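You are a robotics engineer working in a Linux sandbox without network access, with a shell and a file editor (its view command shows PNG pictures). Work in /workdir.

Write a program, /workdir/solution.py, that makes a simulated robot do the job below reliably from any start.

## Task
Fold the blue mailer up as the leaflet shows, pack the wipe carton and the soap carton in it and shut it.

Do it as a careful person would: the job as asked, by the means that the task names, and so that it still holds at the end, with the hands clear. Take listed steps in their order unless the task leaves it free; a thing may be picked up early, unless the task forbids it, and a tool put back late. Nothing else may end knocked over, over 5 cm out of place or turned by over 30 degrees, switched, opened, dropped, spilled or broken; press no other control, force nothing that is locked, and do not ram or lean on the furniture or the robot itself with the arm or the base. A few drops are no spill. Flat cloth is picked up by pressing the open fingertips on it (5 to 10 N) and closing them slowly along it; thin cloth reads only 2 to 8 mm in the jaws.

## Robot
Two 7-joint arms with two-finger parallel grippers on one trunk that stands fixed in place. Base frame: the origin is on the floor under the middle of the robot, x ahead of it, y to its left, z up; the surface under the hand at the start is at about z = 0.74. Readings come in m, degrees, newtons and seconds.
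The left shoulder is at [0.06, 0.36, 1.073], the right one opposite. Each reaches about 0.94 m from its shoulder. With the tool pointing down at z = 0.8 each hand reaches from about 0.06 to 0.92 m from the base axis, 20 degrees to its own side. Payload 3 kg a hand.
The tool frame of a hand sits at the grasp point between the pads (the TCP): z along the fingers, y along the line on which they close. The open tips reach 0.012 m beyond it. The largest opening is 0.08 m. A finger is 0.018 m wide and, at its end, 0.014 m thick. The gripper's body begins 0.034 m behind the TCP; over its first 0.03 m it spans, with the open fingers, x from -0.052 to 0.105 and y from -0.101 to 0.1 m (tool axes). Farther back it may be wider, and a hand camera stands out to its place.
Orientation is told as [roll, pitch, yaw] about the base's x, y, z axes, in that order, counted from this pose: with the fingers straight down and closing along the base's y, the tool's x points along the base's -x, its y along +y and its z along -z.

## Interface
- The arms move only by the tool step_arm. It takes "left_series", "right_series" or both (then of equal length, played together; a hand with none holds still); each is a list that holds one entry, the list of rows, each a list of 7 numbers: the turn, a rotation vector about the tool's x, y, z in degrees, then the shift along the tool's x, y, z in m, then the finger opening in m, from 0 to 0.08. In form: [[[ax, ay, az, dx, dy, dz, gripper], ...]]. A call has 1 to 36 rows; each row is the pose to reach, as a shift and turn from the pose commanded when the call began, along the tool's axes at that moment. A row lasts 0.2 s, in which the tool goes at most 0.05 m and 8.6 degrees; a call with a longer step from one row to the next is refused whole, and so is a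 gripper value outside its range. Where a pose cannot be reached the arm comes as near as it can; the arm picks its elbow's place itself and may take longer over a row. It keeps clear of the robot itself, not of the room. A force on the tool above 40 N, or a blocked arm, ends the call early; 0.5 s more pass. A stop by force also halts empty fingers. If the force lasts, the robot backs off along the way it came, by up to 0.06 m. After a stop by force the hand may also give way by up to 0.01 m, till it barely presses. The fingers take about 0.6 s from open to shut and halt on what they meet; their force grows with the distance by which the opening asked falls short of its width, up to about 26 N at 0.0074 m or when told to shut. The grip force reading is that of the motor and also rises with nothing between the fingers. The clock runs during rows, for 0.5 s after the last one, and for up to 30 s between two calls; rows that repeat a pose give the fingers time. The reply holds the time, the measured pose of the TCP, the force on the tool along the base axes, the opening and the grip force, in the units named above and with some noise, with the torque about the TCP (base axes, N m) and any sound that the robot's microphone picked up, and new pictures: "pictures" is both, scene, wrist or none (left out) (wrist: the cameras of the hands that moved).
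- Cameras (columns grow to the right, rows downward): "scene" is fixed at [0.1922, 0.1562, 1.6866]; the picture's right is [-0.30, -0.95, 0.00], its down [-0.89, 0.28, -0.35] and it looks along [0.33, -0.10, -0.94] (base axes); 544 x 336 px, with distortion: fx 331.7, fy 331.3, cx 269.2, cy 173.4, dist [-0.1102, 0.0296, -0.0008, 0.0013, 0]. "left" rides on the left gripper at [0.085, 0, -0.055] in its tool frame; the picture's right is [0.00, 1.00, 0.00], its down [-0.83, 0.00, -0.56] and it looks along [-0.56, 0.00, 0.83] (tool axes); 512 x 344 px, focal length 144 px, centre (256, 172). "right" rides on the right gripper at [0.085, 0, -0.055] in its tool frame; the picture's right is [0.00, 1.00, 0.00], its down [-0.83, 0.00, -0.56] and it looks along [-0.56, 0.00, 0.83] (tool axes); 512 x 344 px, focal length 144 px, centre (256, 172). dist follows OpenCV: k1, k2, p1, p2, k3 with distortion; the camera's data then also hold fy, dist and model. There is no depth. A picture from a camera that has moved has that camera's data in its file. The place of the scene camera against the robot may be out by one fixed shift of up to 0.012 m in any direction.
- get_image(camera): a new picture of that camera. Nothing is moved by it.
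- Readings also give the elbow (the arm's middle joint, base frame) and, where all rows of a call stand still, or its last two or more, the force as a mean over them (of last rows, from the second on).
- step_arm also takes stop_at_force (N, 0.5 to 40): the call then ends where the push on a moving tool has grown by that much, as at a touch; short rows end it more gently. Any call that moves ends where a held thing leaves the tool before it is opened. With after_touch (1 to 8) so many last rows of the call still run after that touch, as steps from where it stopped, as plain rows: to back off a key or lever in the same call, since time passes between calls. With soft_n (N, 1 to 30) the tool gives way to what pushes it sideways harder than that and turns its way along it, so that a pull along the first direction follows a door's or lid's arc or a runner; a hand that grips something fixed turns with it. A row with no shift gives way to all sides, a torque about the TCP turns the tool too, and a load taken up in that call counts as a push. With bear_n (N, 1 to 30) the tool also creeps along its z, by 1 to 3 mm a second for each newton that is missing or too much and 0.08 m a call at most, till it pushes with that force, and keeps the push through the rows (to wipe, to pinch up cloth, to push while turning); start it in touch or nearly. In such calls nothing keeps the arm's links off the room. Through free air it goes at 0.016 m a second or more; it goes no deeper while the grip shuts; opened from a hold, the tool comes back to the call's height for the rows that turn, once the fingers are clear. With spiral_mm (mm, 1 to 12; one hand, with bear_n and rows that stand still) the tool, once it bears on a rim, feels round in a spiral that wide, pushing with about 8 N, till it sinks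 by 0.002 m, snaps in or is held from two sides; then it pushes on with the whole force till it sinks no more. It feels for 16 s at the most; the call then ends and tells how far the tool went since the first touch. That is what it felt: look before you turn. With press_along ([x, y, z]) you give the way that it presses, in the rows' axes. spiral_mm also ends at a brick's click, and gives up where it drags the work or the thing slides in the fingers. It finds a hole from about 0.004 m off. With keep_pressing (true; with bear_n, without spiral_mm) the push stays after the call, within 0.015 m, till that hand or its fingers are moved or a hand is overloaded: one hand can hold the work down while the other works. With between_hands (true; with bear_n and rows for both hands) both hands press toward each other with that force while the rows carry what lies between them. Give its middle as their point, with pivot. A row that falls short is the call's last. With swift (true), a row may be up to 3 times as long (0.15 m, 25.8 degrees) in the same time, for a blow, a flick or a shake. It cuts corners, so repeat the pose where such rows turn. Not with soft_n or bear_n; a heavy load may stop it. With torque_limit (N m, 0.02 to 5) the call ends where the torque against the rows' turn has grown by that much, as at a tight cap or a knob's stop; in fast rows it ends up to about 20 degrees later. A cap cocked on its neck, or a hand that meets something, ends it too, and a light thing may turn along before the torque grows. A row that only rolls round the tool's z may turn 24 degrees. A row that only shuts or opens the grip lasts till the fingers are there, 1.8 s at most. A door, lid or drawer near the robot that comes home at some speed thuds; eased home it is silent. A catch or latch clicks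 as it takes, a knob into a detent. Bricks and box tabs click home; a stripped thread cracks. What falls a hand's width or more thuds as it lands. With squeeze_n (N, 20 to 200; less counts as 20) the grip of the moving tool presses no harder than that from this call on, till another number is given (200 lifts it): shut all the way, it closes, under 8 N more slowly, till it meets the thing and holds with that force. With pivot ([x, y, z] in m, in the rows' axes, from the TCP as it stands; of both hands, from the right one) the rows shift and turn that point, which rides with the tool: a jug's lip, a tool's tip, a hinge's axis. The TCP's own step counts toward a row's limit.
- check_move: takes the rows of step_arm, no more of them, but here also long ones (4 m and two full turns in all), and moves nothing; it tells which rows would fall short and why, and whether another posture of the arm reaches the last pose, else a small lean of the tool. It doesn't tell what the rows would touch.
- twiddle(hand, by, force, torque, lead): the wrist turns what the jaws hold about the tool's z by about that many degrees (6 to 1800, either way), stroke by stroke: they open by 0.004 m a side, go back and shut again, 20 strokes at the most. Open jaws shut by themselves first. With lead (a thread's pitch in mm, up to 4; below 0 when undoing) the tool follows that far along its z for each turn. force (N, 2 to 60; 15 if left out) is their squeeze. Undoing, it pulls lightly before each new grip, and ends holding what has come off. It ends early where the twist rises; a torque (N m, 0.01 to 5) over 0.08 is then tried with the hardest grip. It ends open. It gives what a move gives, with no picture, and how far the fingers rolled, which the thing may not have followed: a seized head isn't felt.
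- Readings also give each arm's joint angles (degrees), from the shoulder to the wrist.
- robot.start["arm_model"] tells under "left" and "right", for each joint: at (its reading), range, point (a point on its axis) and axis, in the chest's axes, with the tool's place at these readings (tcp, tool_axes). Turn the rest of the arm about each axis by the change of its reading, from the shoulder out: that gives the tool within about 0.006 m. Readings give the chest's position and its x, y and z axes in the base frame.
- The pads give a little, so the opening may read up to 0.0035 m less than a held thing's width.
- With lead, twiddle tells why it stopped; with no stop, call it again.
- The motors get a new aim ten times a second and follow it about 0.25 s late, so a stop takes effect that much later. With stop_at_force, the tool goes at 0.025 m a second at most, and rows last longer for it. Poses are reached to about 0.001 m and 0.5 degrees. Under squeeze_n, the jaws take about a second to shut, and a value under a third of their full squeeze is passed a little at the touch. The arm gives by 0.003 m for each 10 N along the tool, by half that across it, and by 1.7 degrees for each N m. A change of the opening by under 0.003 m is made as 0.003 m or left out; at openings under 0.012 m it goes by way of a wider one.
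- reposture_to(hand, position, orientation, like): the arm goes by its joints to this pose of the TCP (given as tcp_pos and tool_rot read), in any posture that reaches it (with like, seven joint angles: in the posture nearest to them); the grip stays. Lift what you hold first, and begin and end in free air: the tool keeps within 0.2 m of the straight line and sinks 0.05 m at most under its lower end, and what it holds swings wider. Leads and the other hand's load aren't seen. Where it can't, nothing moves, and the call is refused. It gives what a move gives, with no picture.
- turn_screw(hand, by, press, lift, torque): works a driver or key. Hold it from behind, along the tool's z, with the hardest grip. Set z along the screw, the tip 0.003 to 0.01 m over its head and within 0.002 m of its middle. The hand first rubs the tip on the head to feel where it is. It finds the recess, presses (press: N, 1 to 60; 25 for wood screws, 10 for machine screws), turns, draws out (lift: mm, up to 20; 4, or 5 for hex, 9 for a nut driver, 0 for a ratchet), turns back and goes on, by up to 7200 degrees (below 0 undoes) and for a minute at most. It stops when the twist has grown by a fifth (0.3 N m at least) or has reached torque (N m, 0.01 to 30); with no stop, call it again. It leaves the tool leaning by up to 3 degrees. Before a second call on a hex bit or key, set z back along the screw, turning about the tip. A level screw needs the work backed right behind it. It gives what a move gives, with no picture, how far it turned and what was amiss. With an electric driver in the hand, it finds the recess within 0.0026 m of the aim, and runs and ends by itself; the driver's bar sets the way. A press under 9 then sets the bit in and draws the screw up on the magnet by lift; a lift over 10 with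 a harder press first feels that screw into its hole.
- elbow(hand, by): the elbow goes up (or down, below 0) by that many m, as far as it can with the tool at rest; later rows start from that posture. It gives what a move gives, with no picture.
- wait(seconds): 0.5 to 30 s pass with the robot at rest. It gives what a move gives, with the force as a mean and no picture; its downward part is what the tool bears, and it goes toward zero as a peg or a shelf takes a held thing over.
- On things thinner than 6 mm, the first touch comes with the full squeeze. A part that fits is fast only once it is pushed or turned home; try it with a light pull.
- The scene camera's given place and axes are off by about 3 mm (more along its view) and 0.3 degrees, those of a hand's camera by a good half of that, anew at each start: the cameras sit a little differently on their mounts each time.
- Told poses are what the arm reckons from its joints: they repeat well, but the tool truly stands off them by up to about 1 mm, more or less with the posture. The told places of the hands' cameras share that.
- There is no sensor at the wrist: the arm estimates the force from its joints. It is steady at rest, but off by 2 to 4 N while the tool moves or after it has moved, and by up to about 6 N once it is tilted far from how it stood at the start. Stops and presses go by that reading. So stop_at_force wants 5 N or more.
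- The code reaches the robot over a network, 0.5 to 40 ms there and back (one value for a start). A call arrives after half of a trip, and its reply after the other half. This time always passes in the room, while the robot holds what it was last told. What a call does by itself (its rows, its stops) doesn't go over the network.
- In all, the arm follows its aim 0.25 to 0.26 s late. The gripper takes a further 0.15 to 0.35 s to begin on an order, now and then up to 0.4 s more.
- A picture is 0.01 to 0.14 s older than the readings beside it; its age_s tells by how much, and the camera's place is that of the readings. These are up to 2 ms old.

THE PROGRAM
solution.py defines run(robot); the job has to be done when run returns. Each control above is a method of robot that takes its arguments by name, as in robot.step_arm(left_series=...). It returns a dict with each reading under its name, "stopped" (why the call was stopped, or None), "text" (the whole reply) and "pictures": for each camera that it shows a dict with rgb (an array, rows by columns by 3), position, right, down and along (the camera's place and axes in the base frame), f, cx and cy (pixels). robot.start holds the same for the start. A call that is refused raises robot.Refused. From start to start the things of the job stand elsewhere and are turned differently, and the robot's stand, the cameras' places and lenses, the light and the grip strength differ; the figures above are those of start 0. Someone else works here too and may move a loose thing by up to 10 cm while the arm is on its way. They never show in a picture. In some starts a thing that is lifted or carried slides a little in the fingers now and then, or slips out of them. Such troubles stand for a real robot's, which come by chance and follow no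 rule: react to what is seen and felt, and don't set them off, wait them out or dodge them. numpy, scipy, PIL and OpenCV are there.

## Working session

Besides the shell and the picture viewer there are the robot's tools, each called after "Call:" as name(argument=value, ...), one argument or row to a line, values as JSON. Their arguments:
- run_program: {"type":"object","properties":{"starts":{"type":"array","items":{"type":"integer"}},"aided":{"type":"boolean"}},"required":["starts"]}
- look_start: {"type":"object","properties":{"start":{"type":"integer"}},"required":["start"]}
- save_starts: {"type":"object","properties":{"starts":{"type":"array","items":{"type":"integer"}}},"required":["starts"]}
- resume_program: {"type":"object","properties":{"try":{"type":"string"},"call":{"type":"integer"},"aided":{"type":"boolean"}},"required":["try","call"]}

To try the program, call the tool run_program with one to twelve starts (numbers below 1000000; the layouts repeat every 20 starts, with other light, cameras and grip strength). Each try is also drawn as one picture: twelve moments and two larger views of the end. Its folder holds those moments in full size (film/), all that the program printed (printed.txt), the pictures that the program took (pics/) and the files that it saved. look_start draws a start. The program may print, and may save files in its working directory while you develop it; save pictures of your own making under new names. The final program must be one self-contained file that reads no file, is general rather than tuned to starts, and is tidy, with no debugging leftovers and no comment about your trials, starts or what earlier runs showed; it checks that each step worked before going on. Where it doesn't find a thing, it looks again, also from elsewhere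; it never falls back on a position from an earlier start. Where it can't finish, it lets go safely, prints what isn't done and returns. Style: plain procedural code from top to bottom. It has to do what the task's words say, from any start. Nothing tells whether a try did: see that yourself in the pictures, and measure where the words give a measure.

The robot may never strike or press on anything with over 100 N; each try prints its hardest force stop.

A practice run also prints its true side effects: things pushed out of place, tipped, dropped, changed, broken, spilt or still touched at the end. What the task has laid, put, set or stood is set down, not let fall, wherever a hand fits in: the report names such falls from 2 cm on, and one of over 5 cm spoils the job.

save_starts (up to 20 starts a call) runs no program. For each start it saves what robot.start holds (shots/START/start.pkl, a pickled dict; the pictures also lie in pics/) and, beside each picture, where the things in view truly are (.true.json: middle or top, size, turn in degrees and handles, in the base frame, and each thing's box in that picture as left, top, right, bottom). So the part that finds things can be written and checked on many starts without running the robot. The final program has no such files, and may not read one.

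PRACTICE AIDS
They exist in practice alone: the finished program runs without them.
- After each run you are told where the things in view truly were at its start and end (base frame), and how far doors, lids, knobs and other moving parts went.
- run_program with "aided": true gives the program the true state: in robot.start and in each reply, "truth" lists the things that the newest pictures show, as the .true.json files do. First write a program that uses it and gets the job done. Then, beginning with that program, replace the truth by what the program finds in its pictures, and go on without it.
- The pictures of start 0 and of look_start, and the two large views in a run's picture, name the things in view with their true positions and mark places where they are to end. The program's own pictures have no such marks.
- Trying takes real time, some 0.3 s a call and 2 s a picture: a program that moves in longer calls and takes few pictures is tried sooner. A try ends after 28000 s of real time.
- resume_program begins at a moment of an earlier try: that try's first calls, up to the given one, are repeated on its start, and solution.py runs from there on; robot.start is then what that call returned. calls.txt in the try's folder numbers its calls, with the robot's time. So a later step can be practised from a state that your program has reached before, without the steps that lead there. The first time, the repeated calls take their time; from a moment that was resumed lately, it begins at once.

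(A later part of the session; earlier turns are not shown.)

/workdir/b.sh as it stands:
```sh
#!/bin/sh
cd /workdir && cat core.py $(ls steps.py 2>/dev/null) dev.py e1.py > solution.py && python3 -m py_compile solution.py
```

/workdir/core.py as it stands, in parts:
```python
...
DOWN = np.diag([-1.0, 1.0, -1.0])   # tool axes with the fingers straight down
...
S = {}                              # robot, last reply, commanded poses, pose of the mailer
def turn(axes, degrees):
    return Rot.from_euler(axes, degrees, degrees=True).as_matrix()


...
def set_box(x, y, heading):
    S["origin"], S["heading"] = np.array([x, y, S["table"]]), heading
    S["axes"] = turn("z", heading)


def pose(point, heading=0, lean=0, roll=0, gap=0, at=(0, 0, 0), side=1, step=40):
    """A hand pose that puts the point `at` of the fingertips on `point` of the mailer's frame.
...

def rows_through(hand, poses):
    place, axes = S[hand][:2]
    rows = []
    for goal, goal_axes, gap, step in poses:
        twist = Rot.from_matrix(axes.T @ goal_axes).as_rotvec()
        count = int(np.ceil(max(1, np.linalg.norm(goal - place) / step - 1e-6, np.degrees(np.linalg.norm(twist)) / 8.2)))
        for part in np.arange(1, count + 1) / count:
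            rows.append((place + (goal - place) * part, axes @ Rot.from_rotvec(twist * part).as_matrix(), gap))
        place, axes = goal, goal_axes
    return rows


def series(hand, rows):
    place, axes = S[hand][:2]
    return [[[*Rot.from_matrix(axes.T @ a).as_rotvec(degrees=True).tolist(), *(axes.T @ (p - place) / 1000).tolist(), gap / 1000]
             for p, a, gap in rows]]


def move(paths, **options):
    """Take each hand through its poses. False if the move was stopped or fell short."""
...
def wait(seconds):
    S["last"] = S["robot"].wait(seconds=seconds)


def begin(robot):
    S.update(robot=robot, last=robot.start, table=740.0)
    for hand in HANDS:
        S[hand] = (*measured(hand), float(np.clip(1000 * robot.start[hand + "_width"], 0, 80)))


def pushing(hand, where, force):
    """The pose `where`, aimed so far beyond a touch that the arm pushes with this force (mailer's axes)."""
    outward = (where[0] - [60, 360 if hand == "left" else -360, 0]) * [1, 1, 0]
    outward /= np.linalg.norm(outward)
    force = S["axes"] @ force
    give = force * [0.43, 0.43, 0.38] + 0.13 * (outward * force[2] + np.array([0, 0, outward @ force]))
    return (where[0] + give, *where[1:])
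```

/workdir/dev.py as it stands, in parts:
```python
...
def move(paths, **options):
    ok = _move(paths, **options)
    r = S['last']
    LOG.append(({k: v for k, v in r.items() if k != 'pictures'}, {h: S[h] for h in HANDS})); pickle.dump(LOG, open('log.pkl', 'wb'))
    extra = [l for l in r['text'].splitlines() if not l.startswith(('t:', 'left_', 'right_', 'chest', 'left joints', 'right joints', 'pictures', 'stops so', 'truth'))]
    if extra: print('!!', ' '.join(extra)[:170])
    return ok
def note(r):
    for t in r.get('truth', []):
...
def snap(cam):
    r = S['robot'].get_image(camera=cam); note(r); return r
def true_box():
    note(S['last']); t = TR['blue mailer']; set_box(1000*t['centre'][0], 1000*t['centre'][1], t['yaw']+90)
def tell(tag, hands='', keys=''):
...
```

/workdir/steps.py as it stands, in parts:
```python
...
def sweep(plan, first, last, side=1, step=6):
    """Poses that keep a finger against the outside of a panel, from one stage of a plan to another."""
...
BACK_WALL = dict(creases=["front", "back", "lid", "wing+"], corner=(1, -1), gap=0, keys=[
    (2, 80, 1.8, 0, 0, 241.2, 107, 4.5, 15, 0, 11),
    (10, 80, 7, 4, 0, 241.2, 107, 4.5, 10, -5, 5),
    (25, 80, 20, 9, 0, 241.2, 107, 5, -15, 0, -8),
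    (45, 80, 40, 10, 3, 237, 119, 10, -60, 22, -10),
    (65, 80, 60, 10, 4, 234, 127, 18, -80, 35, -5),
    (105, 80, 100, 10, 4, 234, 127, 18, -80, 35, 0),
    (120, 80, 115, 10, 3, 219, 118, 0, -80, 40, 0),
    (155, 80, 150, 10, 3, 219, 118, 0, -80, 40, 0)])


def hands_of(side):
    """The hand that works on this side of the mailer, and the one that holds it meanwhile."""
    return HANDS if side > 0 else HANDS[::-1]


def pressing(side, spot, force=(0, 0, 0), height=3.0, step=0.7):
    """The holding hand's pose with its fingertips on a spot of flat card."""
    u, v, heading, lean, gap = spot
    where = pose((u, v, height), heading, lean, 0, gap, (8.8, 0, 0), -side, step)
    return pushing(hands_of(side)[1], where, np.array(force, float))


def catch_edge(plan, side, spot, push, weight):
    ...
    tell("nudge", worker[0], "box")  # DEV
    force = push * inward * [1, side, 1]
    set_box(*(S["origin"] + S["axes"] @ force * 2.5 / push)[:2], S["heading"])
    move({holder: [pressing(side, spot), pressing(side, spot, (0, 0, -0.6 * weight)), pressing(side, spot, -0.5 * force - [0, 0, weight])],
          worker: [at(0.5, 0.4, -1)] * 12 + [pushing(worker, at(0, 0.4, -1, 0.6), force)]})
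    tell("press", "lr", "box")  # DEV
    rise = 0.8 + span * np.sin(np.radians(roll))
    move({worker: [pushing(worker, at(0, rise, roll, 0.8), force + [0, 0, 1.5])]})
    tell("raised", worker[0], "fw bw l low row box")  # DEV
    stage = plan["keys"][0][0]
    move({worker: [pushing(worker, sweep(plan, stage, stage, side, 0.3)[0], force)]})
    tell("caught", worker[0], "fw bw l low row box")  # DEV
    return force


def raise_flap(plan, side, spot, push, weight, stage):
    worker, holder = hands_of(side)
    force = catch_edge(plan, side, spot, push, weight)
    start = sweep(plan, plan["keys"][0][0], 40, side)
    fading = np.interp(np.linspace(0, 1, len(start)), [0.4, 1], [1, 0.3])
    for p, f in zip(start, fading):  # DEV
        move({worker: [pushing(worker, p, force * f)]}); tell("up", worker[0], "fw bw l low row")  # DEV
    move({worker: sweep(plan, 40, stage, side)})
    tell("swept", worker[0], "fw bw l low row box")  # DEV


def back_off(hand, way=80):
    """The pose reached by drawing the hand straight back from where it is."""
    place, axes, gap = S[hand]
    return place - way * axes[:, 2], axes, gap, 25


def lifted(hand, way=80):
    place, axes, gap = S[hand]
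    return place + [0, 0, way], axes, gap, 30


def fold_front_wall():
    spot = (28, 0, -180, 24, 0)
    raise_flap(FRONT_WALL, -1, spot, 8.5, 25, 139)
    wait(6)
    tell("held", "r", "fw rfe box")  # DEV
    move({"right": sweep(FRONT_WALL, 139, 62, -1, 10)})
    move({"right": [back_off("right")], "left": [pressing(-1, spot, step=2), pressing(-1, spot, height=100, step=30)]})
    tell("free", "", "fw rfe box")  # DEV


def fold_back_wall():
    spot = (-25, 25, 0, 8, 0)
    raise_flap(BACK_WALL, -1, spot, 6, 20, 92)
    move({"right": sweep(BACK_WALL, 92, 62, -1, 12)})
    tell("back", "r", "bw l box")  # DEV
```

```bash
cd /workdir && python3 - <<'EOF'
s=open('core.py').read()
a=s.index('def rows_through'); b=s.index('def series')
s=s[:a]+'''def attitude(hand, axes):
    """Heading, pitch and roll of a tool, with the heading inside the range of that hand's wrist."""
    angles = Rot.from_matrix(axes @ DOWN).as_euler("ZYX", degrees=True)
    middle = -85 if hand == "left" else 90
    angles[0] = (angles[0] - middle + 180) % 360 + middle - 180
    return angles


def rows_through(hand, poses):
    place, angles = S[hand][0], attitude(hand, S[hand][1])
    rows = []
    for goal, axes, gap, step in poses:
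        change = attitude(hand, axes) - angles
        samples = Rot.from_euler("ZYX", angles + np.linspace(0, 1, 21)[:, None] * change, degrees=True)
        swing = 20 * np.degrees((samples[:-1].inv() * samples[1:]).magnitude().max())
        count = int(np.ceil(max(1, np.linalg.norm(goal - place) / step - 1e-6, swing / 8.3)))
        for part in np.arange(1, count + 1) / count:
            rows.append((place + (goal - place) * part, turn("ZYX", angles + change * part) @ DOWN, gap))
        place, angles = goal, angles + change
    return rows


'''+s[b:]
open('core.py','w').write(s)
s=open('steps.py').read()
s+='''    flap = (0, -212, 90, 20, 70)
    move({"left": [pressing(-1, spot, step=2), pressing(-1, spot, height=110, step=30)]})
    flap = (0, 212, -90, 20, 70)
    move({"left": [pressing(-1, (-60, 212, -45, 20, 70), height=110, step=40), pressing(-1, flap, height=110, step=40), pressing(-1, flap, height=16, step=30), pressing(-1, flap, height=6, step=3)]})
    move({"left": [pressing(-1, flap), pressing(-1, flap, (1, 0, -24))]})
    tell("flap", "l", "bw l box")  # DEV
    for a, b in ((62, 90), (90, 110), (110, 125), (125, 138)):
        move({"right": sweep(BACK_WALL, a, b, -1, 10)})
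        tell(b, "r", "bw l rlw rbe box")  # DEV
    wait(6)
    tell("held", "r", "bw l rlw rbe box")  # DEV
    move({"right": sweep(BACK_WALL, 138, 68, -1, 14)})
    move({"right": [back_off("right")], "left": [pressing(-1, flap, step=2), pressing(-1, flap, height=100, step=30)]})
    tell("free", "", "fw bw l rlw rbe box")  # DEV
'''
s=s.replace("    flap = (0, -212, 90, 20, 70)\n","")
s=s.replace("for p, f in zip(start, fading):","for p, f in list(zip(start, fading))[1:]:").replace('"fw bw l low row")','"bw l rlw")').replace('"fw bw l low row box"','"bw l rlw box"')
open('steps.py','w').write(s)
EOF
cat > e1.py <<'EOF'

def run(robot):
    begin(robot); snap('right'); snap('left'); set_box(415.7,49,.7)
    fold_back_wall()
EOF
./b.sh; tail -1 runs/025_start2/calls.txt
```

```text
23 48.2 s step_arm
```

Call:
resume_program(
  try="runs/025_start2",
  call=23,
  aided=true,
)

```text
start 2: the program ran to its end; ended at 185 s after 37 calls; force stops 9, the hardest at 49 N; side effects: none; picture: runs/026_start2/film.png
truly, at the start (base frame, m): blue mailer middle [0.413, 0.049, 0.741], turned -89.0 degrees; wipe carton middle [0.625, 0.256, 0.749], turned 5.0 degrees; blue mailer inside top [0.417, 0.049, 0.743], turned -89.0 degrees; soap carton middle [0.554, -0.228, 0.749], turned -51.0 degrees; blue mailer left lid wing middle [0.603, 0.166, 0.741], turned to 0.0 degrees (shut 90.0, open 0.0); blue mailer left back ear middle [0.506, 0.178, 0.741], turned to 0.0 degrees (shut 90.0, open 0.0); blue mailer left wall top middle [0.411, 0.219, 0.741], turned to 0.0 degrees (shut 90.0, open 0.0); blue mailer left inner wall middle [0.411, 0.253, 0.741], turned to 0.0 degrees (shut 90.0, open 0.0); blue mailer left outer wall middle [0.412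, 0.184, 0.741], turned to 0.0 degrees (shut 90.0, open 0.0); blue mailer lid middle [0.603, 0.051, 0.741], turned to 0.0 degrees (shut 90.0, open 0.0); blue mailer back wall middle [0.509, 0.05, 0.741], turned to -0.0 degrees (shut 90.0, open 0.0); yellow t-shirt middle [0.521, 0.45, 0.772], its own corners (two of the hem, then the upper outer ends) [[0.442, 0.445, 0.741], [0.514, 0.454, 0.741], [0.57, 0.351, 0.741], [0.466, 0.526, 0.741]], the middle of its top edge [0.605, 0.427, 0.745], 20% lying open; blue mailer tuck flap middle [0.693, 0.052, 0.741], turned to -0.0 degrees (shut 90.0, open 0.0); blue mailer left front ear middle [0.318, 0.177, 0.741], turned to -0.0 degrees (shut 90.0, open 0.0); mailer leaflet middle [0.835, 0.014, 0.873], turned -92.0 degrees; blue mailer right lid wing middle [0.605, -0.065, 0.741], turned to 0.0 degrees (shut 90.0, open 0.0)
truly, at the end (base frame, m): blue mailer middle [0.415, 0.047, 0.742], turned -89.0 degrees; wipe carton middle [0.625, 0.256, 0.749], turned 5.0 degrees; blue mailer inside top [0.419, 0.047, 0.743], turned -89.0 degrees; soap carton middle [0.554, -0.228, 0.749], turned -51.0 degrees; blue mailer left inner wall middle [0.411, 0.251, 0.742], turned to 0.1 degrees (shut 90.0, open 0.0); blue mailer left wall top middle [0.412, 0.217, 0.742], turned to -0.1 degrees (shut 90.0, open 0.0); blue mailer left outer wall middle [0.413, 0.182, 0.742], turned to 0.0 degrees (shut 90.0, open 0.0); blue mailer left front ear middle [0.34, 0.174, 0.77], turned to -1.2 degrees (shut 90.0, open 0.0); blue mailer left back ear middle [0.507, 0.178, 0.742], turned to 0.0 degrees (shut 90.0, open 0.0); blue mailer right back ear middle [0.512, -0.079, 0.742], turned to 0.0 degrees (shut 90.0, open 0.0); blue mailer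 right lid wing middle [0.609, -0.064, 0.742], turned to 0.0 degrees (shut 90.0, open 0.0); yellow t-shirt middle [0.521, 0.45, 0.772], its own corners (two of the hem, then the upper outer ends) [[0.442, 0.445, 0.741], [0.514, 0.454, 0.741], [0.57, 0.351, 0.741], [0.466, 0.526, 0.741]], the middle of its top edge [0.605, 0.427, 0.745], 20% lying open; blue mailer front wall middle [0.343, 0.046, 0.772], turned to 74.6 degrees (shut 90.0, open 0.0); blue mailer left lid wing middle [0.604, 0.167, 0.742], turned to 0.0 degrees (shut 90.0, open 0.0); blue mailer back wall middle [0.511, 0.049, 0.742], turned to -0.0 degrees (shut 90.0, open 0.0); blue mailer right wall top middle [0.419, -0.123, 0.742], turned to -0.0 degrees (shut 90.0, open 0.0)
truly, parts that move: blue mailer left lid wing turns from 90 (shut) to 0 (open) degrees: 0 at the start, 0 to 0 on the way, 0 at the end; blue mailer left back ear turns from 90 (shut) to 0 (open) degrees: 0 at the start, 0 to 0 on the way, 0 at the end; blue mailer left wall top turns from 90 (shut) to 0 (open) degrees: 0 at the start, -0.1 to 0 on the way, -0.1 at the end; blue mailer left inner wall turns from 90 (shut) to 0 (open) degrees: 0 at the start, 0 to 0.1 on the way, 0.1 at the end; blue mailer left outer wall turns from 90 (shut) to 0 (open) degrees: 0 at the start, 0 to 0.1 on the way, 0 at the end; blue mailer lid turns from 90 (shut) to 0 (open) degrees: 0 at the start, 0 to 0 on the way, 0 at the end; blue mailer back wall turns from 90 (shut) to 0 (open) degrees: -0 at the start, -0 to -0 on the way, -0 at the end; blue mailer tuck flap turns from 90 (shut) to 0 (open) degrees: -0 at the start, -0 to -0 on the way, 0 at the end
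ed its limit at 40 N (the readings are from after the stop) (hand on the other arm); the commanded pose is now t
caught R [ 80.8 -62.5  66.6] e [0. 0. 0.] F [-1  0  0] w0.0 bw=0.0 l=-0.0 rlw=0.0 box [ 3 -1  2] 0.3 0
!! stopped in row 8 (right hand): the force on the tool passed its limit at 45 N (the readings are from after the stop) (hand on the other arm); the commanded pose is now th
up R [100.2 -63.8  62.3] e [0. 0. 0.] F [ 0  1 -1] w0.0 bw=0.0 l=-0.0 rlw=0.0
!! stopped in row 5 (right hand): the force on the tool passed its limit at 40 N (the readings are from after the stop) (hand on the other arm); the commanded pose is now th
up R [110.8 -66.4  59.5] e [0. 0. 0.] F [-1  1  1] w0.0 bw=0.0 l=-0.0 rlw=0.0
!! stopped in row 5 (right hand): the force on the tool passed its limit at 40 N (the readings are from after the stop); the commanded pose is now the measured one
up R [122.2 -71.4  55.2] e [0. 0. 0.] F [1 1 0] w0.0 bw=0.0 l=-0.0 rlw=0.0
up R [ 238.9 -122.4   45.7] e [-1.3 -1.1 -1.2] F [ 0 -2  1] w0.0 bw=0.0 l=-0.0 rlw=0.0
up R [ 236.8 -121.5   57.8] e [-1.2 -1.5 -0.3] F [1 0 0] w0.0 bw=0.0 l=-0.0 rlw=0.0
up R [ 233.8 -119.1   68.7] e [-1.  -0.6 -0.3] F [ 2 -1  0] w0.0 bw=0.0 l=-0.0 rlw=0.0
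up R [ 229.5 -119.4   79.2] e [-1.4 -0.8  0. ] F [2 0 0] w0.0 bw=0.0 l=-0.0 rlw=0.0
up R [ 224.9 -119.1   88.4] e [-1.3 -0.7 -0.4] F [ 0 -2  1] w0.0 bw=0.0 l=-0.0 rlw=0.0
up R [ 219.5 -119.    97. ] e [-0.9 -1.2 -1.1] F [1 0 1] w0.0 bw=0.0 l=-0.0 rlw=0.0
up R [ 213. -117.  107.] e [-0.6 -0.3  0.1] F [0 1 1] w0.0 bw=0.0 l=-0.0 rlw=0.0
swept R [  75.5 -111.5  161.8] e [-0.4  0.6  0.9] F [2 0 0] w0.0 bw=0.0 l=-0.0 rlw=0.0 box [ 3 -1  2] 0.3 0
back R [ 160.5 -111.6  143.8] e [-0.6  0.5  0.7] F [ 1 -1  0] w0.0 bw=0.0 l=-0.0 box [ 3 -1  2] 0.3 0
flap L [  0.5 204.4   6.9] e [ 3.1 -0.4  9.9] F [ 1 -5 33] w70.1 bw=-0.0 l=0.0 box [ 3 -3  3] 0.3 0
90 R [  81.1 -112.1  161.9] e [-0.6 -0.   0.9] F [1 0 1] w0.0 bw=-0.0 l=0.0 rlw=0.0 rbe=0.0 box [ 3 -3  3] 0.3 0
110 R [  23.6 -111.1  152.1] e [-0.9  1.6  1.5] F [2 0 2] w0.0 bw=-0.0 l=0.0 rlw=0.0 rbe=0.0 box [ 3 -3  3] 0.3 0
125 R [ -12.2 -112.8  133.7] e [-0.6  1.   1.4] F [ 1 -1  1] w0.0 bw=-0.0 l=0.0 rlw=0.0 rbe=0.0 box [ 3 -3  3] 0.3 0
138 R [ -39.  -112.2  109.9] e [-1.7  1.7  1.2] F [2 0 1] w0.0 bw=-0.0 l=0.0 rlw=0.0 rbe=0.0 box [ 3 -3  3] 0.3 0
held R [ -38.9 -112.   110.1] e [-1.6  1.9  1.4] F [2 0 1] w0.0 bw=-0.0 l=0.0 rlw=0.0 rbe=0.0 box [ 3 -3  3] 0.3 0
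free fw=74.6 bw=-0.0 l=0.0 rlw=0.0 rbe=0.0 box [ 2 -3  3] 0.3 0
```

```bash
cd /workdir && cat > lg.py <<'EOF'
import pickle,sys,glob
d=sorted(glob.glob('runs/%s*'%sys.argv[1]))[-1]; L=pickle.load(open(d+'/log.pkl','rb')); o=[]
for r,c in L:
    for t in r.get('truth',[]):
        if 'now' in t and ''.join(w[0] for w in t['name'].split()[2:])==sys.argv[2]: o.append('%.0f:%.1f'%(r['t'],t['now']))
print(*o)
EOF
python3 lg.py 026 fw; head -3 runs/026_start2/printed.txt | cut -c1-200; python3 -c "
import pickle;print(pickle.load(open('shots/0/start.pkl','rb'))['arm_model']['left'])"
```

```text
51:79.3 52:79.3 61:79.3 66:79.3 79:79.3 109:79.3 111:79.3 113:79.3 114:79.3 119:79.3 120:79.3 121:79.3 122:79.3 123:79.3 124:79.3 125:79.3 131:79.3 133:79.3 151:74.6 167:74.6 169:74.6 171:74.6 184:74.6
!! stopped in row 6 (right hand): the force on the tool passed its limit at 49 N (the readings are from after the stop); the commanded pose is now the measured one
!! stopped in row 2 (right hand): the force on the tool passed its limit at 40 N (the readings are from after the stop); the commanded pose is now the measured one
table 738.8 R [ -3.1 -38.  109.1] e [0. 0. 0.] F [-1  1  1] w0.0
{'at': [-4.94, -5.93, 0.03, 138.38, 0.0, 47.54, -4.9], 'range': [[-164.0, 164.0], [-99.0, 99.0], [-164.0, 164.0], [6.0, 174.0], [-164.0, 164.0], [-33.0, 179.0], [-209.0, 119.0]], 'point': [[0.06, 0.36, 0.0], [0.06, 0.36, 0.0], [0.0275, 0.3572, 0.3143], [0.1092, 0.3642, 0.3228], [0.447, 0.3933, 0.1245], [0.447, 0.3933, 0.1245], [0.5347, 0.4008, 0.0175]], 'axis': [[0.0, 0.0, -1.0], [-0.0862, 0.9963, 0.0], [0.103, 0.0089, -0.9946], [-0.0857, 0.9963, 0.0], [-0.7352, -0.0633, 0.6749], [-0.0857, 0.9963, 0.0], [-0.0002, -0.0001, 1.0]], 'slides': [False, False, False, False, False, False, False], 'tcp': [0.5347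, 0.4008, -0.0825], 'tool_axes': [[-1.0, -0.0003, -0.0002], [-0.0003, 1.0, 0.0001], [0.0002, 0.0001, -1.0]]}
```

View /workdir/runs/026_start2/film.png

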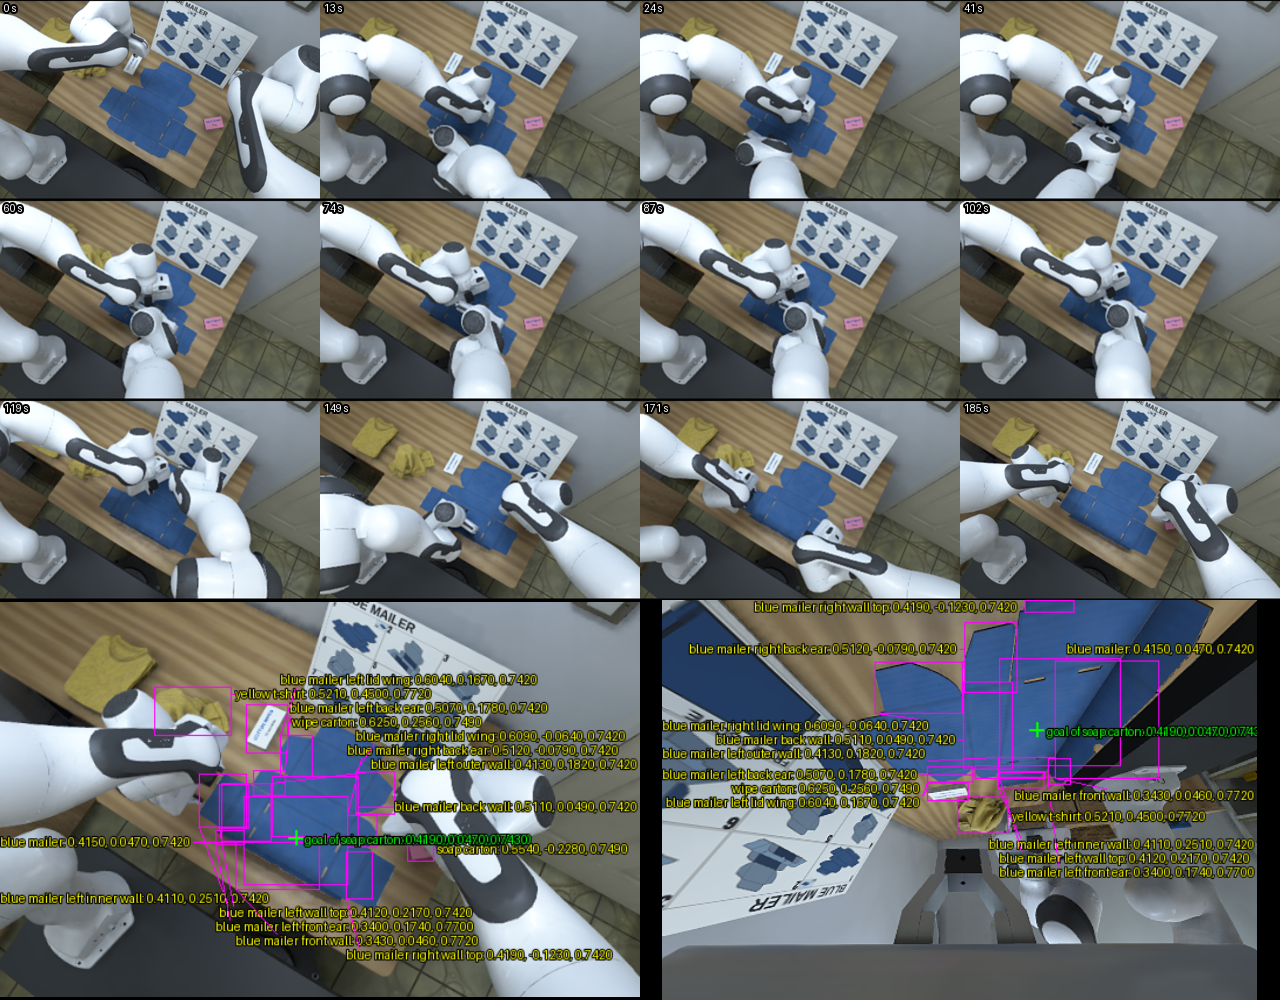

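```bash
cd /workdir && python3 - <<'EOF'
s=open('dev.py').read()
s=s.replace("    return ok\n","    if not ok:\n        S['bad'] = S.get('bad', 0) + 1; tell('STOPPED', 'lr')\n        if S['bad'] > S.get('allow', 0): raise Abort\n    return ok\nclass Abort(Exception): pass\ndef run(robot):\n    begin(robot)\n    try: trial()\n    except Abort: pass\n")
s=s.replace("' '.join(extra)[:170]","' '.join(extra).replace('(the readings are from after the stop)','').replace('the force on the tool passed its limit','F').replace('; the commanded pose is now the measured one','')[:200]")
open('dev.py','w').write(s)
s=open('steps.py').read()
s=s.replace('''def fold_front_wall''','''def parked(side):
    return pose((-20, 250, 150), -90, gap=80, side=side, step=45)


def park():
    move({"left": [parked(1)], "right": [parked(-1)]})


def fold_front_wall''')
s=s.replace('spot = (-25, 25, 0, 8, 0)','spot = (-35, 25, 0, 3, 0)')
s=s.replace('''    for p, f in list(zip(start, fading))[1:]:  # DEV
        move({worker: [pushing(worker, p, force * f)]}); tell("up", worker[0], "bw l rlw")  # DEV
''','''    start = [pushing(worker, p, force * f) for p, f in zip(start, fading)]
    for k in range(1, len(start), 3):  # DEV
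        move({worker: start[k:k+3]}); tell("up", worker[0], "bw l rlw")  # DEV
''')
s=s.replace('"bw l rlw")','S["keys"])').replace('"bw l rlw box")','S["keys"]+" box")')
open('steps.py','w').write(s)
EOF
cat > e1.py <<'EOF'

def trial():
    set_box(415.7,49,.7); S['keys']='bw l rlw'
    park(); snap('right'); snap('left')
    fold_back_wall()
    park(); snap('right'); snap('left'); snap('scene')
EOF
./b.sh
```

```text
(no output)
```

Call:
resume_program(
  try="runs/025_start2",
  call=23,
  aided=true,
)

```text
start 2: the program ran to its end; ended at 118 s after 29 calls; force stops 0; side effects: none; picture: runs/027_start2/film.png
truly, at the start (base frame, m): blue mailer middle [0.413, 0.049, 0.741], turned -89.0 degrees; wipe carton middle [0.625, 0.256, 0.749], turned 5.0 degrees; blue mailer inside top [0.417, 0.049, 0.743], turned -89.0 degrees; soap carton middle [0.554, -0.228, 0.749], turned -51.0 degrees; blue mailer left lid wing middle [0.603, 0.166, 0.741], turned to 0.0 degrees (shut 90.0, open 0.0); blue mailer left back ear middle [0.506, 0.178, 0.741], turned to 0.0 degrees (shut 90.0, open 0.0); blue mailer left wall top middle [0.411, 0.219, 0.741], turned to 0.0 degrees (shut 90.0, open 0.0); blue mailer left inner wall middle [0.411, 0.253, 0.741], turned to 0.0 degrees (shut 90.0, open 0.0); blue mailer left outer wall middle [0.412, 0.184, 0.741], turned to 0.0 degrees (shut 90.0, open 0.0); blue mailer lid middle [0.603, 0.051, 0.741], turned to 0.0 degrees (shut 90.0, open 0.0); blue mailer back wall middle [0.509, 0.05, 0.741], turned to -0.0 degrees (shut 90.0, open 0.0); yellow t-shirt middle [0.521, 0.45, 0.772], its own corners (two of the hem, then the upper outer ends) [[0.442, 0.445, 0.741], [0.514, 0.454, 0.741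], [0.57, 0.351, 0.741], [0.466, 0.526, 0.741]], the middle of its top edge [0.605, 0.427, 0.745], 20% lying open; blue mailer tuck flap middle [0.693, 0.052, 0.741], turned to -0.0 degrees (shut 90.0, open 0.0); blue mailer left front ear middle [0.318, 0.177, 0.741], turned to -0.0 degrees (shut 90.0, open 0.0); mailer leaflet middle [0.835, 0.014, 0.873], turned -92.0 degrees; blue mailer right lid wing middle [0.605, -0.065, 0.741], turned to 0.0 degrees (shut 90.0, open 0.0)
truly, at the end (base frame, m): blue mailer middle [0.391, 0.059, 0.742], turned -96.0 degrees; wipe carton middle [0.625, 0.256, 0.749], turned 5.0 degrees; blue mailer inside top [0.395, 0.058, 0.743], turned -96.0 degrees; soap carton middle [0.554, -0.228, 0.749], turned -51.0 degrees; blue mailer left inner wall middle [0.41, 0.262, 0.742], turned to 0.2 degrees (shut 90.0, open 0.0); blue mailer right inner wall middle [0.371, -0.145, 0.742], turned to -0.0 degrees (shut 90.0, open 0.0); blue mailer left wall top middle [0.407, 0.228, 0.742], turned to -0.2 degrees (shut 90.0, open 0.0); blue mailer left front ear middle [0.331, 0.194, 0.771], turned to -1.2 degrees (shut 90.0, open 0.0); blue mailer right wall top middle [0.374, -0.11, 0.742], turned to -0.0 degrees (shut 90.0, open 0.0); blue mailer left outer wall middle [0.404, 0.193, 0.742], turned to 0.0 degrees (shut 90.0, open 0.0); blue mailer right back ear middle [0.468, -0.078, 0.757], turned to 0.0 degrees (shut 90.0, open 0.0); blue mailer right outer wall middle [0.377, -0.076, 0.742], turned to 0.0 degrees (shut 90.0, open 0.0); blue mailer right front ear middle [0.306, -0.062, 0.771], turned to -1.2 degrees (shut 90.0, open 0.0); blue mailer left back ear middle [0.493, 0.178, 0.757], turned to 0.0 degrees (shut 90.0,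 open 0.0); blue mailer right lid wing middle [0.551, -0.073, 0.807], turned to 1.3 degrees (shut 90.0, open 0.0); yellow t-shirt middle [0.521, 0.45, 0.772], its own corners (two of the hem, then the upper outer ends) [[0.442, 0.445, 0.741], [0.514, 0.454, 0.741], [0.57, 0.351, 0.741], [0.466, 0.526, 0.741]], the middle of its top edge [0.605, 0.427, 0.745], 20% lying open
truly, parts that move: blue mailer left lid wing turns from 90 (shut) to 0 (open) degrees: 0 at the start, 0 to 0 on the way, 0 at the end; blue mailer left back ear turns from 90 (shut) to 0 (open) degrees: 0 at the start, 0 to 0 on the way, 0 at the end; blue mailer left wall top turns from 90 (shut) to 0 (open) degrees: 0 at the start, -0.2 to 0 on the way, -0.2 at the end; blue mailer left inner wall turns from 90 (shut) to 0 (open) degrees: 0 at the start, -0.1 to 0.2 on the way, 0.2 at the end; blue mailer left outer wall turns from 90 (shut) to 0 (open) degrees: 0 at the start, 0 to 0.1 on the way, 0 at the end; blue mailer lid turns from 90 (shut) to 0 (open) degrees: 0 at the start, -0.1 to 12.5 on the way, -0.1 at the end; blue mailer back wall turns from 90 (shut) to 0 (open) degrees: -0 at the start, -0 to 83.9 on the way, 30.9 at the end; blue mailer tuck flap turns from 90 (shut) to 0 (open) degrees: -0 at the start, -0 to -0 on the way, 0 at the end
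table 740.0 R [ 253.3 -126.2    0.6] e [0.4 1.  1.2] F [-1 -1  3] w0.0
nudge R [ 244.6 -123.2    0.9] e [ 1.   0.6 -0.1] F [ 0 -1  0] w0.0 box [-1  0  1] 0.3 0
press L [-25.7  25.2   3.7] e [ 1.2 -1.1  7.4] F [ 0  3 21] w0.0 R [ 245.8 -124.2    1.1] e [ 2.7 -0.7  0.6] F [ 5 -1  0] w0.0 box [ 2 -1  1] 0.3 0
raised R [ 245.  -124.8    3.5] e [ 1.8 -1.1 -0.3] F [ 3 -4 -1] w0.0 bw=0.5 l=0.2 rlw=5.0 box [ 1 -1  1] 0.3 0
caught R [ 244.8 -124.3    4.5] e [ 1.5 -0.4  1. ] F [ 4 -2  0] w0.0 bw=1.0 l=0.5 rlw=2.1 box [ 1 -1  1] -0.7 0
up R [ 243.2 -123.    35.6] e [ 1.3 -0.6  0.1] F [ 4 -2  0] w0.0 bw=8.6 l=6.2 rlw=0.5
up R [ 235.6 -118.8   68.8] e [ 0.8 -0.4 -0.2] F [ 3 -3 -2] w0.0 bw=17.0 l=11.6 rlw=1.6
up R [ 221.1 -117.2   98.2] e [0.5 0.5 0. ] F [4 1 0] w0.0 bw=26.7 l=12.5 rlw=3.1
up R [ 214.4 -116.7  107.5] e [0.7 0.  0.6] F [5 1 0] w0.0 bw=30.3 l=12.4 rlw=3.5
swept R [  75.5 -112.4  160.9] e [-0.3 -0.3  0.1] F [4 1 3] w0.0 bw=83.9 l=9.8 rlw=5.1 box [ 0 -2  1] -1.7 0
back R [ 161.  -112.6  143.8] e [-0.2 -0.5  0.6] F [ 1 -1  0] w0.0 bw=58.0 l=4.0 box [ 0 -2  1] -1.7 0
flap L [  0.1 204.2   5.9] e [ 2.7 -0.5  8.9] F [-1  0 27] w70.5 bw=30.9 l=-0.1 box [-22   9   2] -6.7 0
90 R [  81.2 -112.4  160.9] e [-0.5 -0.3 -0.1] F [ 1 -1 -1] w0.0 bw=30.9 l=-0.1 rlw=1.3 rbe=0.0 box [-22   9   2] -6.7 0
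110 R [  24.4 -113.2  150. ] e [-0.  -0.6 -0.5] F [1 0 0] w0.0 bw=30.9 l=-0.1 rlw=1.3 rbe=0.0 box [-22   9   2] -6.7 0
125 R [ -11.7 -114.4  132. ] e [-0.1 -0.7 -0.3] F [2 0 1] w0.0 bw=30.9 l=-0.1 rlw=1.3 rbe=0.0 box [-22   9   2] -6.7 0
138 R [ -37.8 -113.6  108.4] e [-0.4  0.2 -0.4] F [ 2 -1  1] w0.0 bw=30.9 l=-0.1 rlw=1.3 rbe=0.0 box [-22   9   2] -6.7 0
held R [ -37.6 -113.7  108.5] e [-0.2  0.1 -0.3] F [ 2 -1  1] w0.0 bw=30.9 l=-0.1 rlw=1.3 rbe=0.0 box [-22   9   2] -6.7 0
free fw=75.8 bw=30.9 l=-0.1 rlw=1.3 rbe=0.0 box [-22   9   2] -6.7 0
```

```bash
cd /workdir && python3 lg.py 027 fw && python3 - <<'EOF'
s=open('steps.py').read()
s=s.replace('''    (105, 80, 100, 10, 4, 234, 127, 18, -80, 35, 0),
    (120, 80, 115, 10, 3, 219, 118, 0, -80, 40, 0),
    (155, 80, 150, 10, 3, 219, 118, 0, -80, 40, 0)])
''','''    (105, 80, 100, 10, 4, 234, 127, 18, -80, 35, 0)])
BACK_CREASE = dict(creases=["front", "back", "lid", "tuck"], corner=(1, -1), gap=30, keys=[
    (30, 80, 30, 0, 0, 313, -29, 22, 0, 0, 0),
    (45, 80, 45, 0, 0, 309, -29, 22, 0, 0, 0),
    (82, 80, 82, 9, 2, 309, -29, 22, 0, 0, 0),
    (82.1, 80, 82.1, 9, 2, 287, -29, 0, 0, 0, 0),
    (150, 80, 150, 11, 2, 287, -29, 0, 0, 5, 0)])
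''')
s=s[:s.index('def fold_back_wall')]+'''def let_go(side, spot):
    worker, holder = hands_of(side)
    move({worker: [back_off(worker)], holder: [pressing(side, spot, step=2), pressing(side, spot, height=110, step=30)]})


def raise_back_wall():
    spot = (-35, 0, 0, 3, 75)
    raise_flap(BACK_WALL, -1, spot, 6, 24, 96)
    wait(4)
    move({"right": sweep(BACK_WALL, 96, 45, -1, 14)})
    tell("back", "r", "bw l box")  # DEV
    let_go(-1, spot)


def crease_back_wall():
    spot = (0, 205, -90, 20, 75)
    start = sweep(BACK_CREASE, 30, 30, -1, 25)[0]
    move({"right": [pose((120, -200, 260), 30, gap=30), above(start, 150)], "left": [pressing(-1, spot, height=60, step=40)]})
    move({"right": [start], "left": [pressing(-1, spot, height=16, step=30), pressing(-1, spot, height=6, step=3),
                                     pressing(-1, spot), pressing(-1, spot, (0, 0, -22))]})
    tell("flap", "l", "bw l box")  # DEV
    for a, b in ((30, 60), (60, 90), (90, 125), (125, 138)):
        move({"right": sweep(BACK_CREASE, a, b, -1, 18)})
        tell(b, "r", "bw l tf rbe box")  # DEV
    wait(6)
    tell("held", "r", "bw l tf rbe box")  # DEV
    move({"right": sweep(BACK_CREASE, 138, 62, -1, 18)})
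    let_go(-1, spot)
    tell("free", "", "fw bw l tf rbe box")  # DEV
'''
s=s.replace('''def lifted(hand, way=80):
    place, axes, gap = S[hand]
    return place + [0, 0, way], axes, gap, 30
''','''def above(where, way=80):
    return where[0] + [0, 0, way], where[1], where[2], 40
''')
s=s.replace('''    move({"right": [back_off("right")], "left": [pressing(-1, spot, step=2), pressing(-1, spot, height=100, step=30)]})
''','''    let_go(-1, spot)
''')
open('steps.py','w').write(s)
EOF
cat > e1.py <<'EOF'

def trial():
    set_box(415.7,49,.7); S['keys']='bw l rlw'
    park(); snap('right'); snap('left')
    raise_back_wall()
    park(); snap('right'); snap('left'); tell('B1','','fw bw l box'); true_box()
    crease_back_wall()
    park(); snap('right'); snap('left'); snap('scene')
EOF
./b.sh
```

```text
51:79.3 54:79.3 58:79.3 61:79.2 66:79.2 67:79.2 68:79.2 70:79.2 71:79.2 73:79.2 74:79.2 80:79.2 83:79.2 85:78.9 90:75.8 94:75.8 104:75.8 114:75.8 117:75.8
```

Call:
resume_program(
  try="runs/025_start2",
  call=23,
  aided=true,
)

```text
start 2: the program ran to its end; ended at 133 s after 33 calls; force stops 0; side effects: none; picture: runs/028_start2/film.png
truly, at the start (base frame, m): blue mailer middle [0.413, 0.049, 0.741], turned -89.0 degrees; wipe carton middle [0.625, 0.256, 0.749], turned 5.0 degrees; blue mailer inside top [0.417, 0.049, 0.743], turned -89.0 degrees; soap carton middle [0.554, -0.228, 0.749], turned -51.0 degrees; blue mailer left lid wing middle [0.603, 0.166, 0.741], turned to 0.0 degrees (shut 90.0, open 0.0); blue mailer left back ear middle [0.506, 0.178, 0.741], turned to 0.0 degrees (shut 90.0, open 0.0); blue mailer left wall top middle [0.411, 0.219, 0.741], turned to 0.0 degrees (shut 90.0, open 0.0); blue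 mailer left inner wall middle [0.411, 0.253, 0.741], turned to 0.0 degrees (shut 90.0, open 0.0); blue mailer left outer wall middle [0.412, 0.184, 0.741], turned to 0.0 degrees (shut 90.0, open 0.0); blue mailer lid middle [0.603, 0.051, 0.741], turned to 0.0 degrees (shut 90.0, open 0.0); blue mailer back wall middle [0.509, 0.05, 0.741], turned to -0.0 degrees (shut 90.0, open 0.0); yellow t-shirt middle [0.521, 0.45, 0.772], its own corners (two of the hem, then the upper outer ends) [[0.442, 0.445, 0.741], [0.514, 0.454, 0.741], [0.57, 0.351, 0.741], [0.466, 0.526, 0.741]], the middle of its top edge [0.605, 0.427, 0.745], 20% lying open; blue mailer tuck flap middle [0.693, 0.052, 0.741], turned to -0.0 degrees (shut 90.0, open 0.0); blue mailer left front ear middle [0.318, 0.177, 0.741], turned to -0.0 degrees (shut 90.0, open 0.0); mailer leaflet middle [0.835, 0.014, 0.873], turned -92.0 degrees; blue mailer right lid wing middle [0.605, -0.065, 0.741], turned to 0.0 degrees (shut 90.0, open 0.0)
truly, at the end (base frame, m): blue mailer middle [0.414, 0.05, 0.742], turned -90.0 degrees; wipe carton middle [0.625, 0.256, 0.749], turned 5.0 degrees; blue mailer inside top [0.418, 0.05, 0.743], turned -90.0 degrees; soap carton middle [0.554, -0.228, 0.749], turned -51.0 degrees; blue mailer right inner wall middle [0.415, -0.154, 0.742], turned to -0.0 degrees (shut 90.0, open 0.0); blue mailer left inner wall middle [0.412, 0.254, 0.742], turned to 0.3 degrees (shut 90.0, open 0.0); blue mailer left lid wing middle [0.504, 0.166, 0.865], turned to 0.0 degrees (shut 90.0, open 0.0); blue mailer right lid wing middle [0.505, -0.065, 0.865], turned to 1.3 degrees (shut 90.0, open 0.0); blue mailer right wall top middle [0.415, -0.12, 0.742], turned to 0.0 degrees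 (shut 90.0, open 0.0); blue mailer left wall top middle [0.413, 0.22, 0.742], turned to -0.3 degrees (shut 90.0, open 0.0); blue mailer right front ear middle [0.344, -0.079, 0.771], turned to -1.2 degrees (shut 90.0, open 0.0); blue mailer left front ear middle [0.343, 0.178, 0.771], turned to -1.2 degrees (shut 90.0, open 0.0); blue mailer right outer wall middle [0.415, -0.085, 0.742], turned to 0.0 degrees (shut 90.0, open 0.0); blue mailer left outer wall middle [0.413, 0.185, 0.742], turned to 0.0 degrees (shut 90.0, open 0.0); blue mailer left back ear middle [0.484, 0.179, 0.771], turned to -1.2 degrees (shut 90.0, open 0.0); blue mailer right back ear middle [0.486, -0.078, 0.771], turned to -1.2 degrees (shut 90.0, open 0.0)
truly, parts that move: blue mailer left lid wing turns from 90 (shut) to 0 (open) degrees: 0 at the start, 0 to 0 on the way, 0 at the end; blue mailer left back ear turns from 90 (shut) to 0 (open) degrees: 0 at the start, -3.4 to 0 on the way, -1.2 at the end; blue mailer left wall top turns from 90 (shut) to 0 (open) degrees: 0 at the start, -0.3 to 0 on the way, -0.3 at the end; blue mailer left inner wall turns from 90 (shut) to 0 (open) degrees: 0 at the start, 0 to 0.3 on the way, 0.3 at the end; blue mailer left outer wall turns from 90 (shut) to 0 (open) degrees: 0 at the start, 0 to 0 on the way, 0 at the end; blue mailer lid turns from 90 (shut) to 0 (open) degrees: 0 at the start, 0 to 13.5 on the way, 1.3 at the end; blue mailer back wall turns from 90 (shut) to 0 (open) degrees: -0 at the start, -0 to 136.8 on the way, 77.1 at the end; blue mailer tuck flap turns from 90 (shut) to 0 (open) degrees: -0 at the start, -0 to 1.9 on the way, 1.5 at the end
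table 740.1 R [ 253.6 -126.9    0.6] e [0.7 0.2 1.3] F [0 1 2] w0.0
nudge R [ 243.8 -123.3    0.8] e [ 0.2  0.4 -0.2] F [ 2 -1 -1] w0.0 box [-2  1  1] 0.3 0
press L [-26.3  -0.1   3.6] e [ 0.9 -1.8  8.9] F [-1  0 25] w74.9 R [ 245.  -123.6    0.9] e [ 1.9 -0.1  0.4] F [ 6 -1  0] w0.0 box [1 0 1] 0.3 0
raised R [ 244.6 -124.1    3.9] e [ 1.4 -0.5  0.1] F [ 4 -4 -1] w0.0 bw=0.5 l=0.4 rlw=5.0 box [1 0 1] 0.3 0
caught R [ 244.7 -123.5    4.2] e [1.4 0.4 0.7] F [ 4 -1  1] w0.0 bw=0.9 l=0.5 rlw=2.0 box [1 0 1] 0.3 0
up R [ 242.8 -122.2   36.5] e [0.9 0.2 1. ] F [ 5  0 -1] w0.0 bw=8.3 l=6.8 rlw=0.7
up R [ 235.5 -118.5   68.5] e [ 0.7 -0.1 -0.5] F [ 4 -3  0] w0.0 bw=16.7 l=11.6 rlw=1.9
up R [ 221.1 -116.3   98.4] e [0.5 1.4 0.2] F [4 2 0] w0.0 bw=26.6 l=13.0 rlw=4.2
up R [ 214.4 -115.8  108. ] e [0.7 0.9 1.1] F [5 2 1] w0.0 bw=30.1 l=12.9 rlw=4.8
swept R [  65.  -112.7  159.8] e [ 0.7 -0.6 -0.1] F [2 1 1] w0.0 bw=89.2 l=9.1 rlw=5.6 box [1 0 1] -0.7 0
back R [ 203.  -115.4  117.6] e [-0.1 -0.3 -0.2] F [ 0 -1  1] w0.0 bw=44.2 l=0.8 box [1 0 1] -0.7 0
B1 fw=79.2 bw=44.2 l=0.8 box [1 0 1] -0.7 0
flap L [  0.2 196.9   6. ] e [ 2.9 -0.8  8.4] F [ 4 -2 22] w74.9 bw=43.6 l=0.7 box [0 0 2] 0.0 0
60 R [186.9  -8.3 197.1] e [ 0.1 -0.9  0.3] F [ 0  0 -1] w30.0 bw=60.8 l=2.5 tf=0.2 rbe=0.0 box [0 0 2] 0.0 0
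90 R [ 47.3  -0.7 222.6] e [-0.1 -0.7  0.1] F [ 2 -1  0] w30.0 bw=92.2 l=6.5 tf=1.5 rbe=0.0 box [0 0 2] 0.0 0
125 R [-77.2  -0.2 166.4] e [-0.4 -0.3 -0.1] F [1 1 2] w30.0 bw=127.5 l=7.3 tf=1.5 rbe=0.0 box [0 0 2] 0.0 0
138 R [-110.5   -0.2  128.3] e [ 0.  -0.3  0.5] F [2 0 1] w30.0 bw=136.0 l=13.5 tf=1.9 rbe=0.0 box [0 0 2] 0.0 0
held R [-110.7   -0.3  128.4] e [-0.1 -0.4  0.6] F [0 1 2] w30.0 bw=136.8 l=12.4 tf=1.9 rbe=0.0 box [0 0 2] 0.0 0
free fw=79.2 bw=77.1 l=1.3 tf=1.5 rbe=0.0 box [0 0 2] 0.0 0
```

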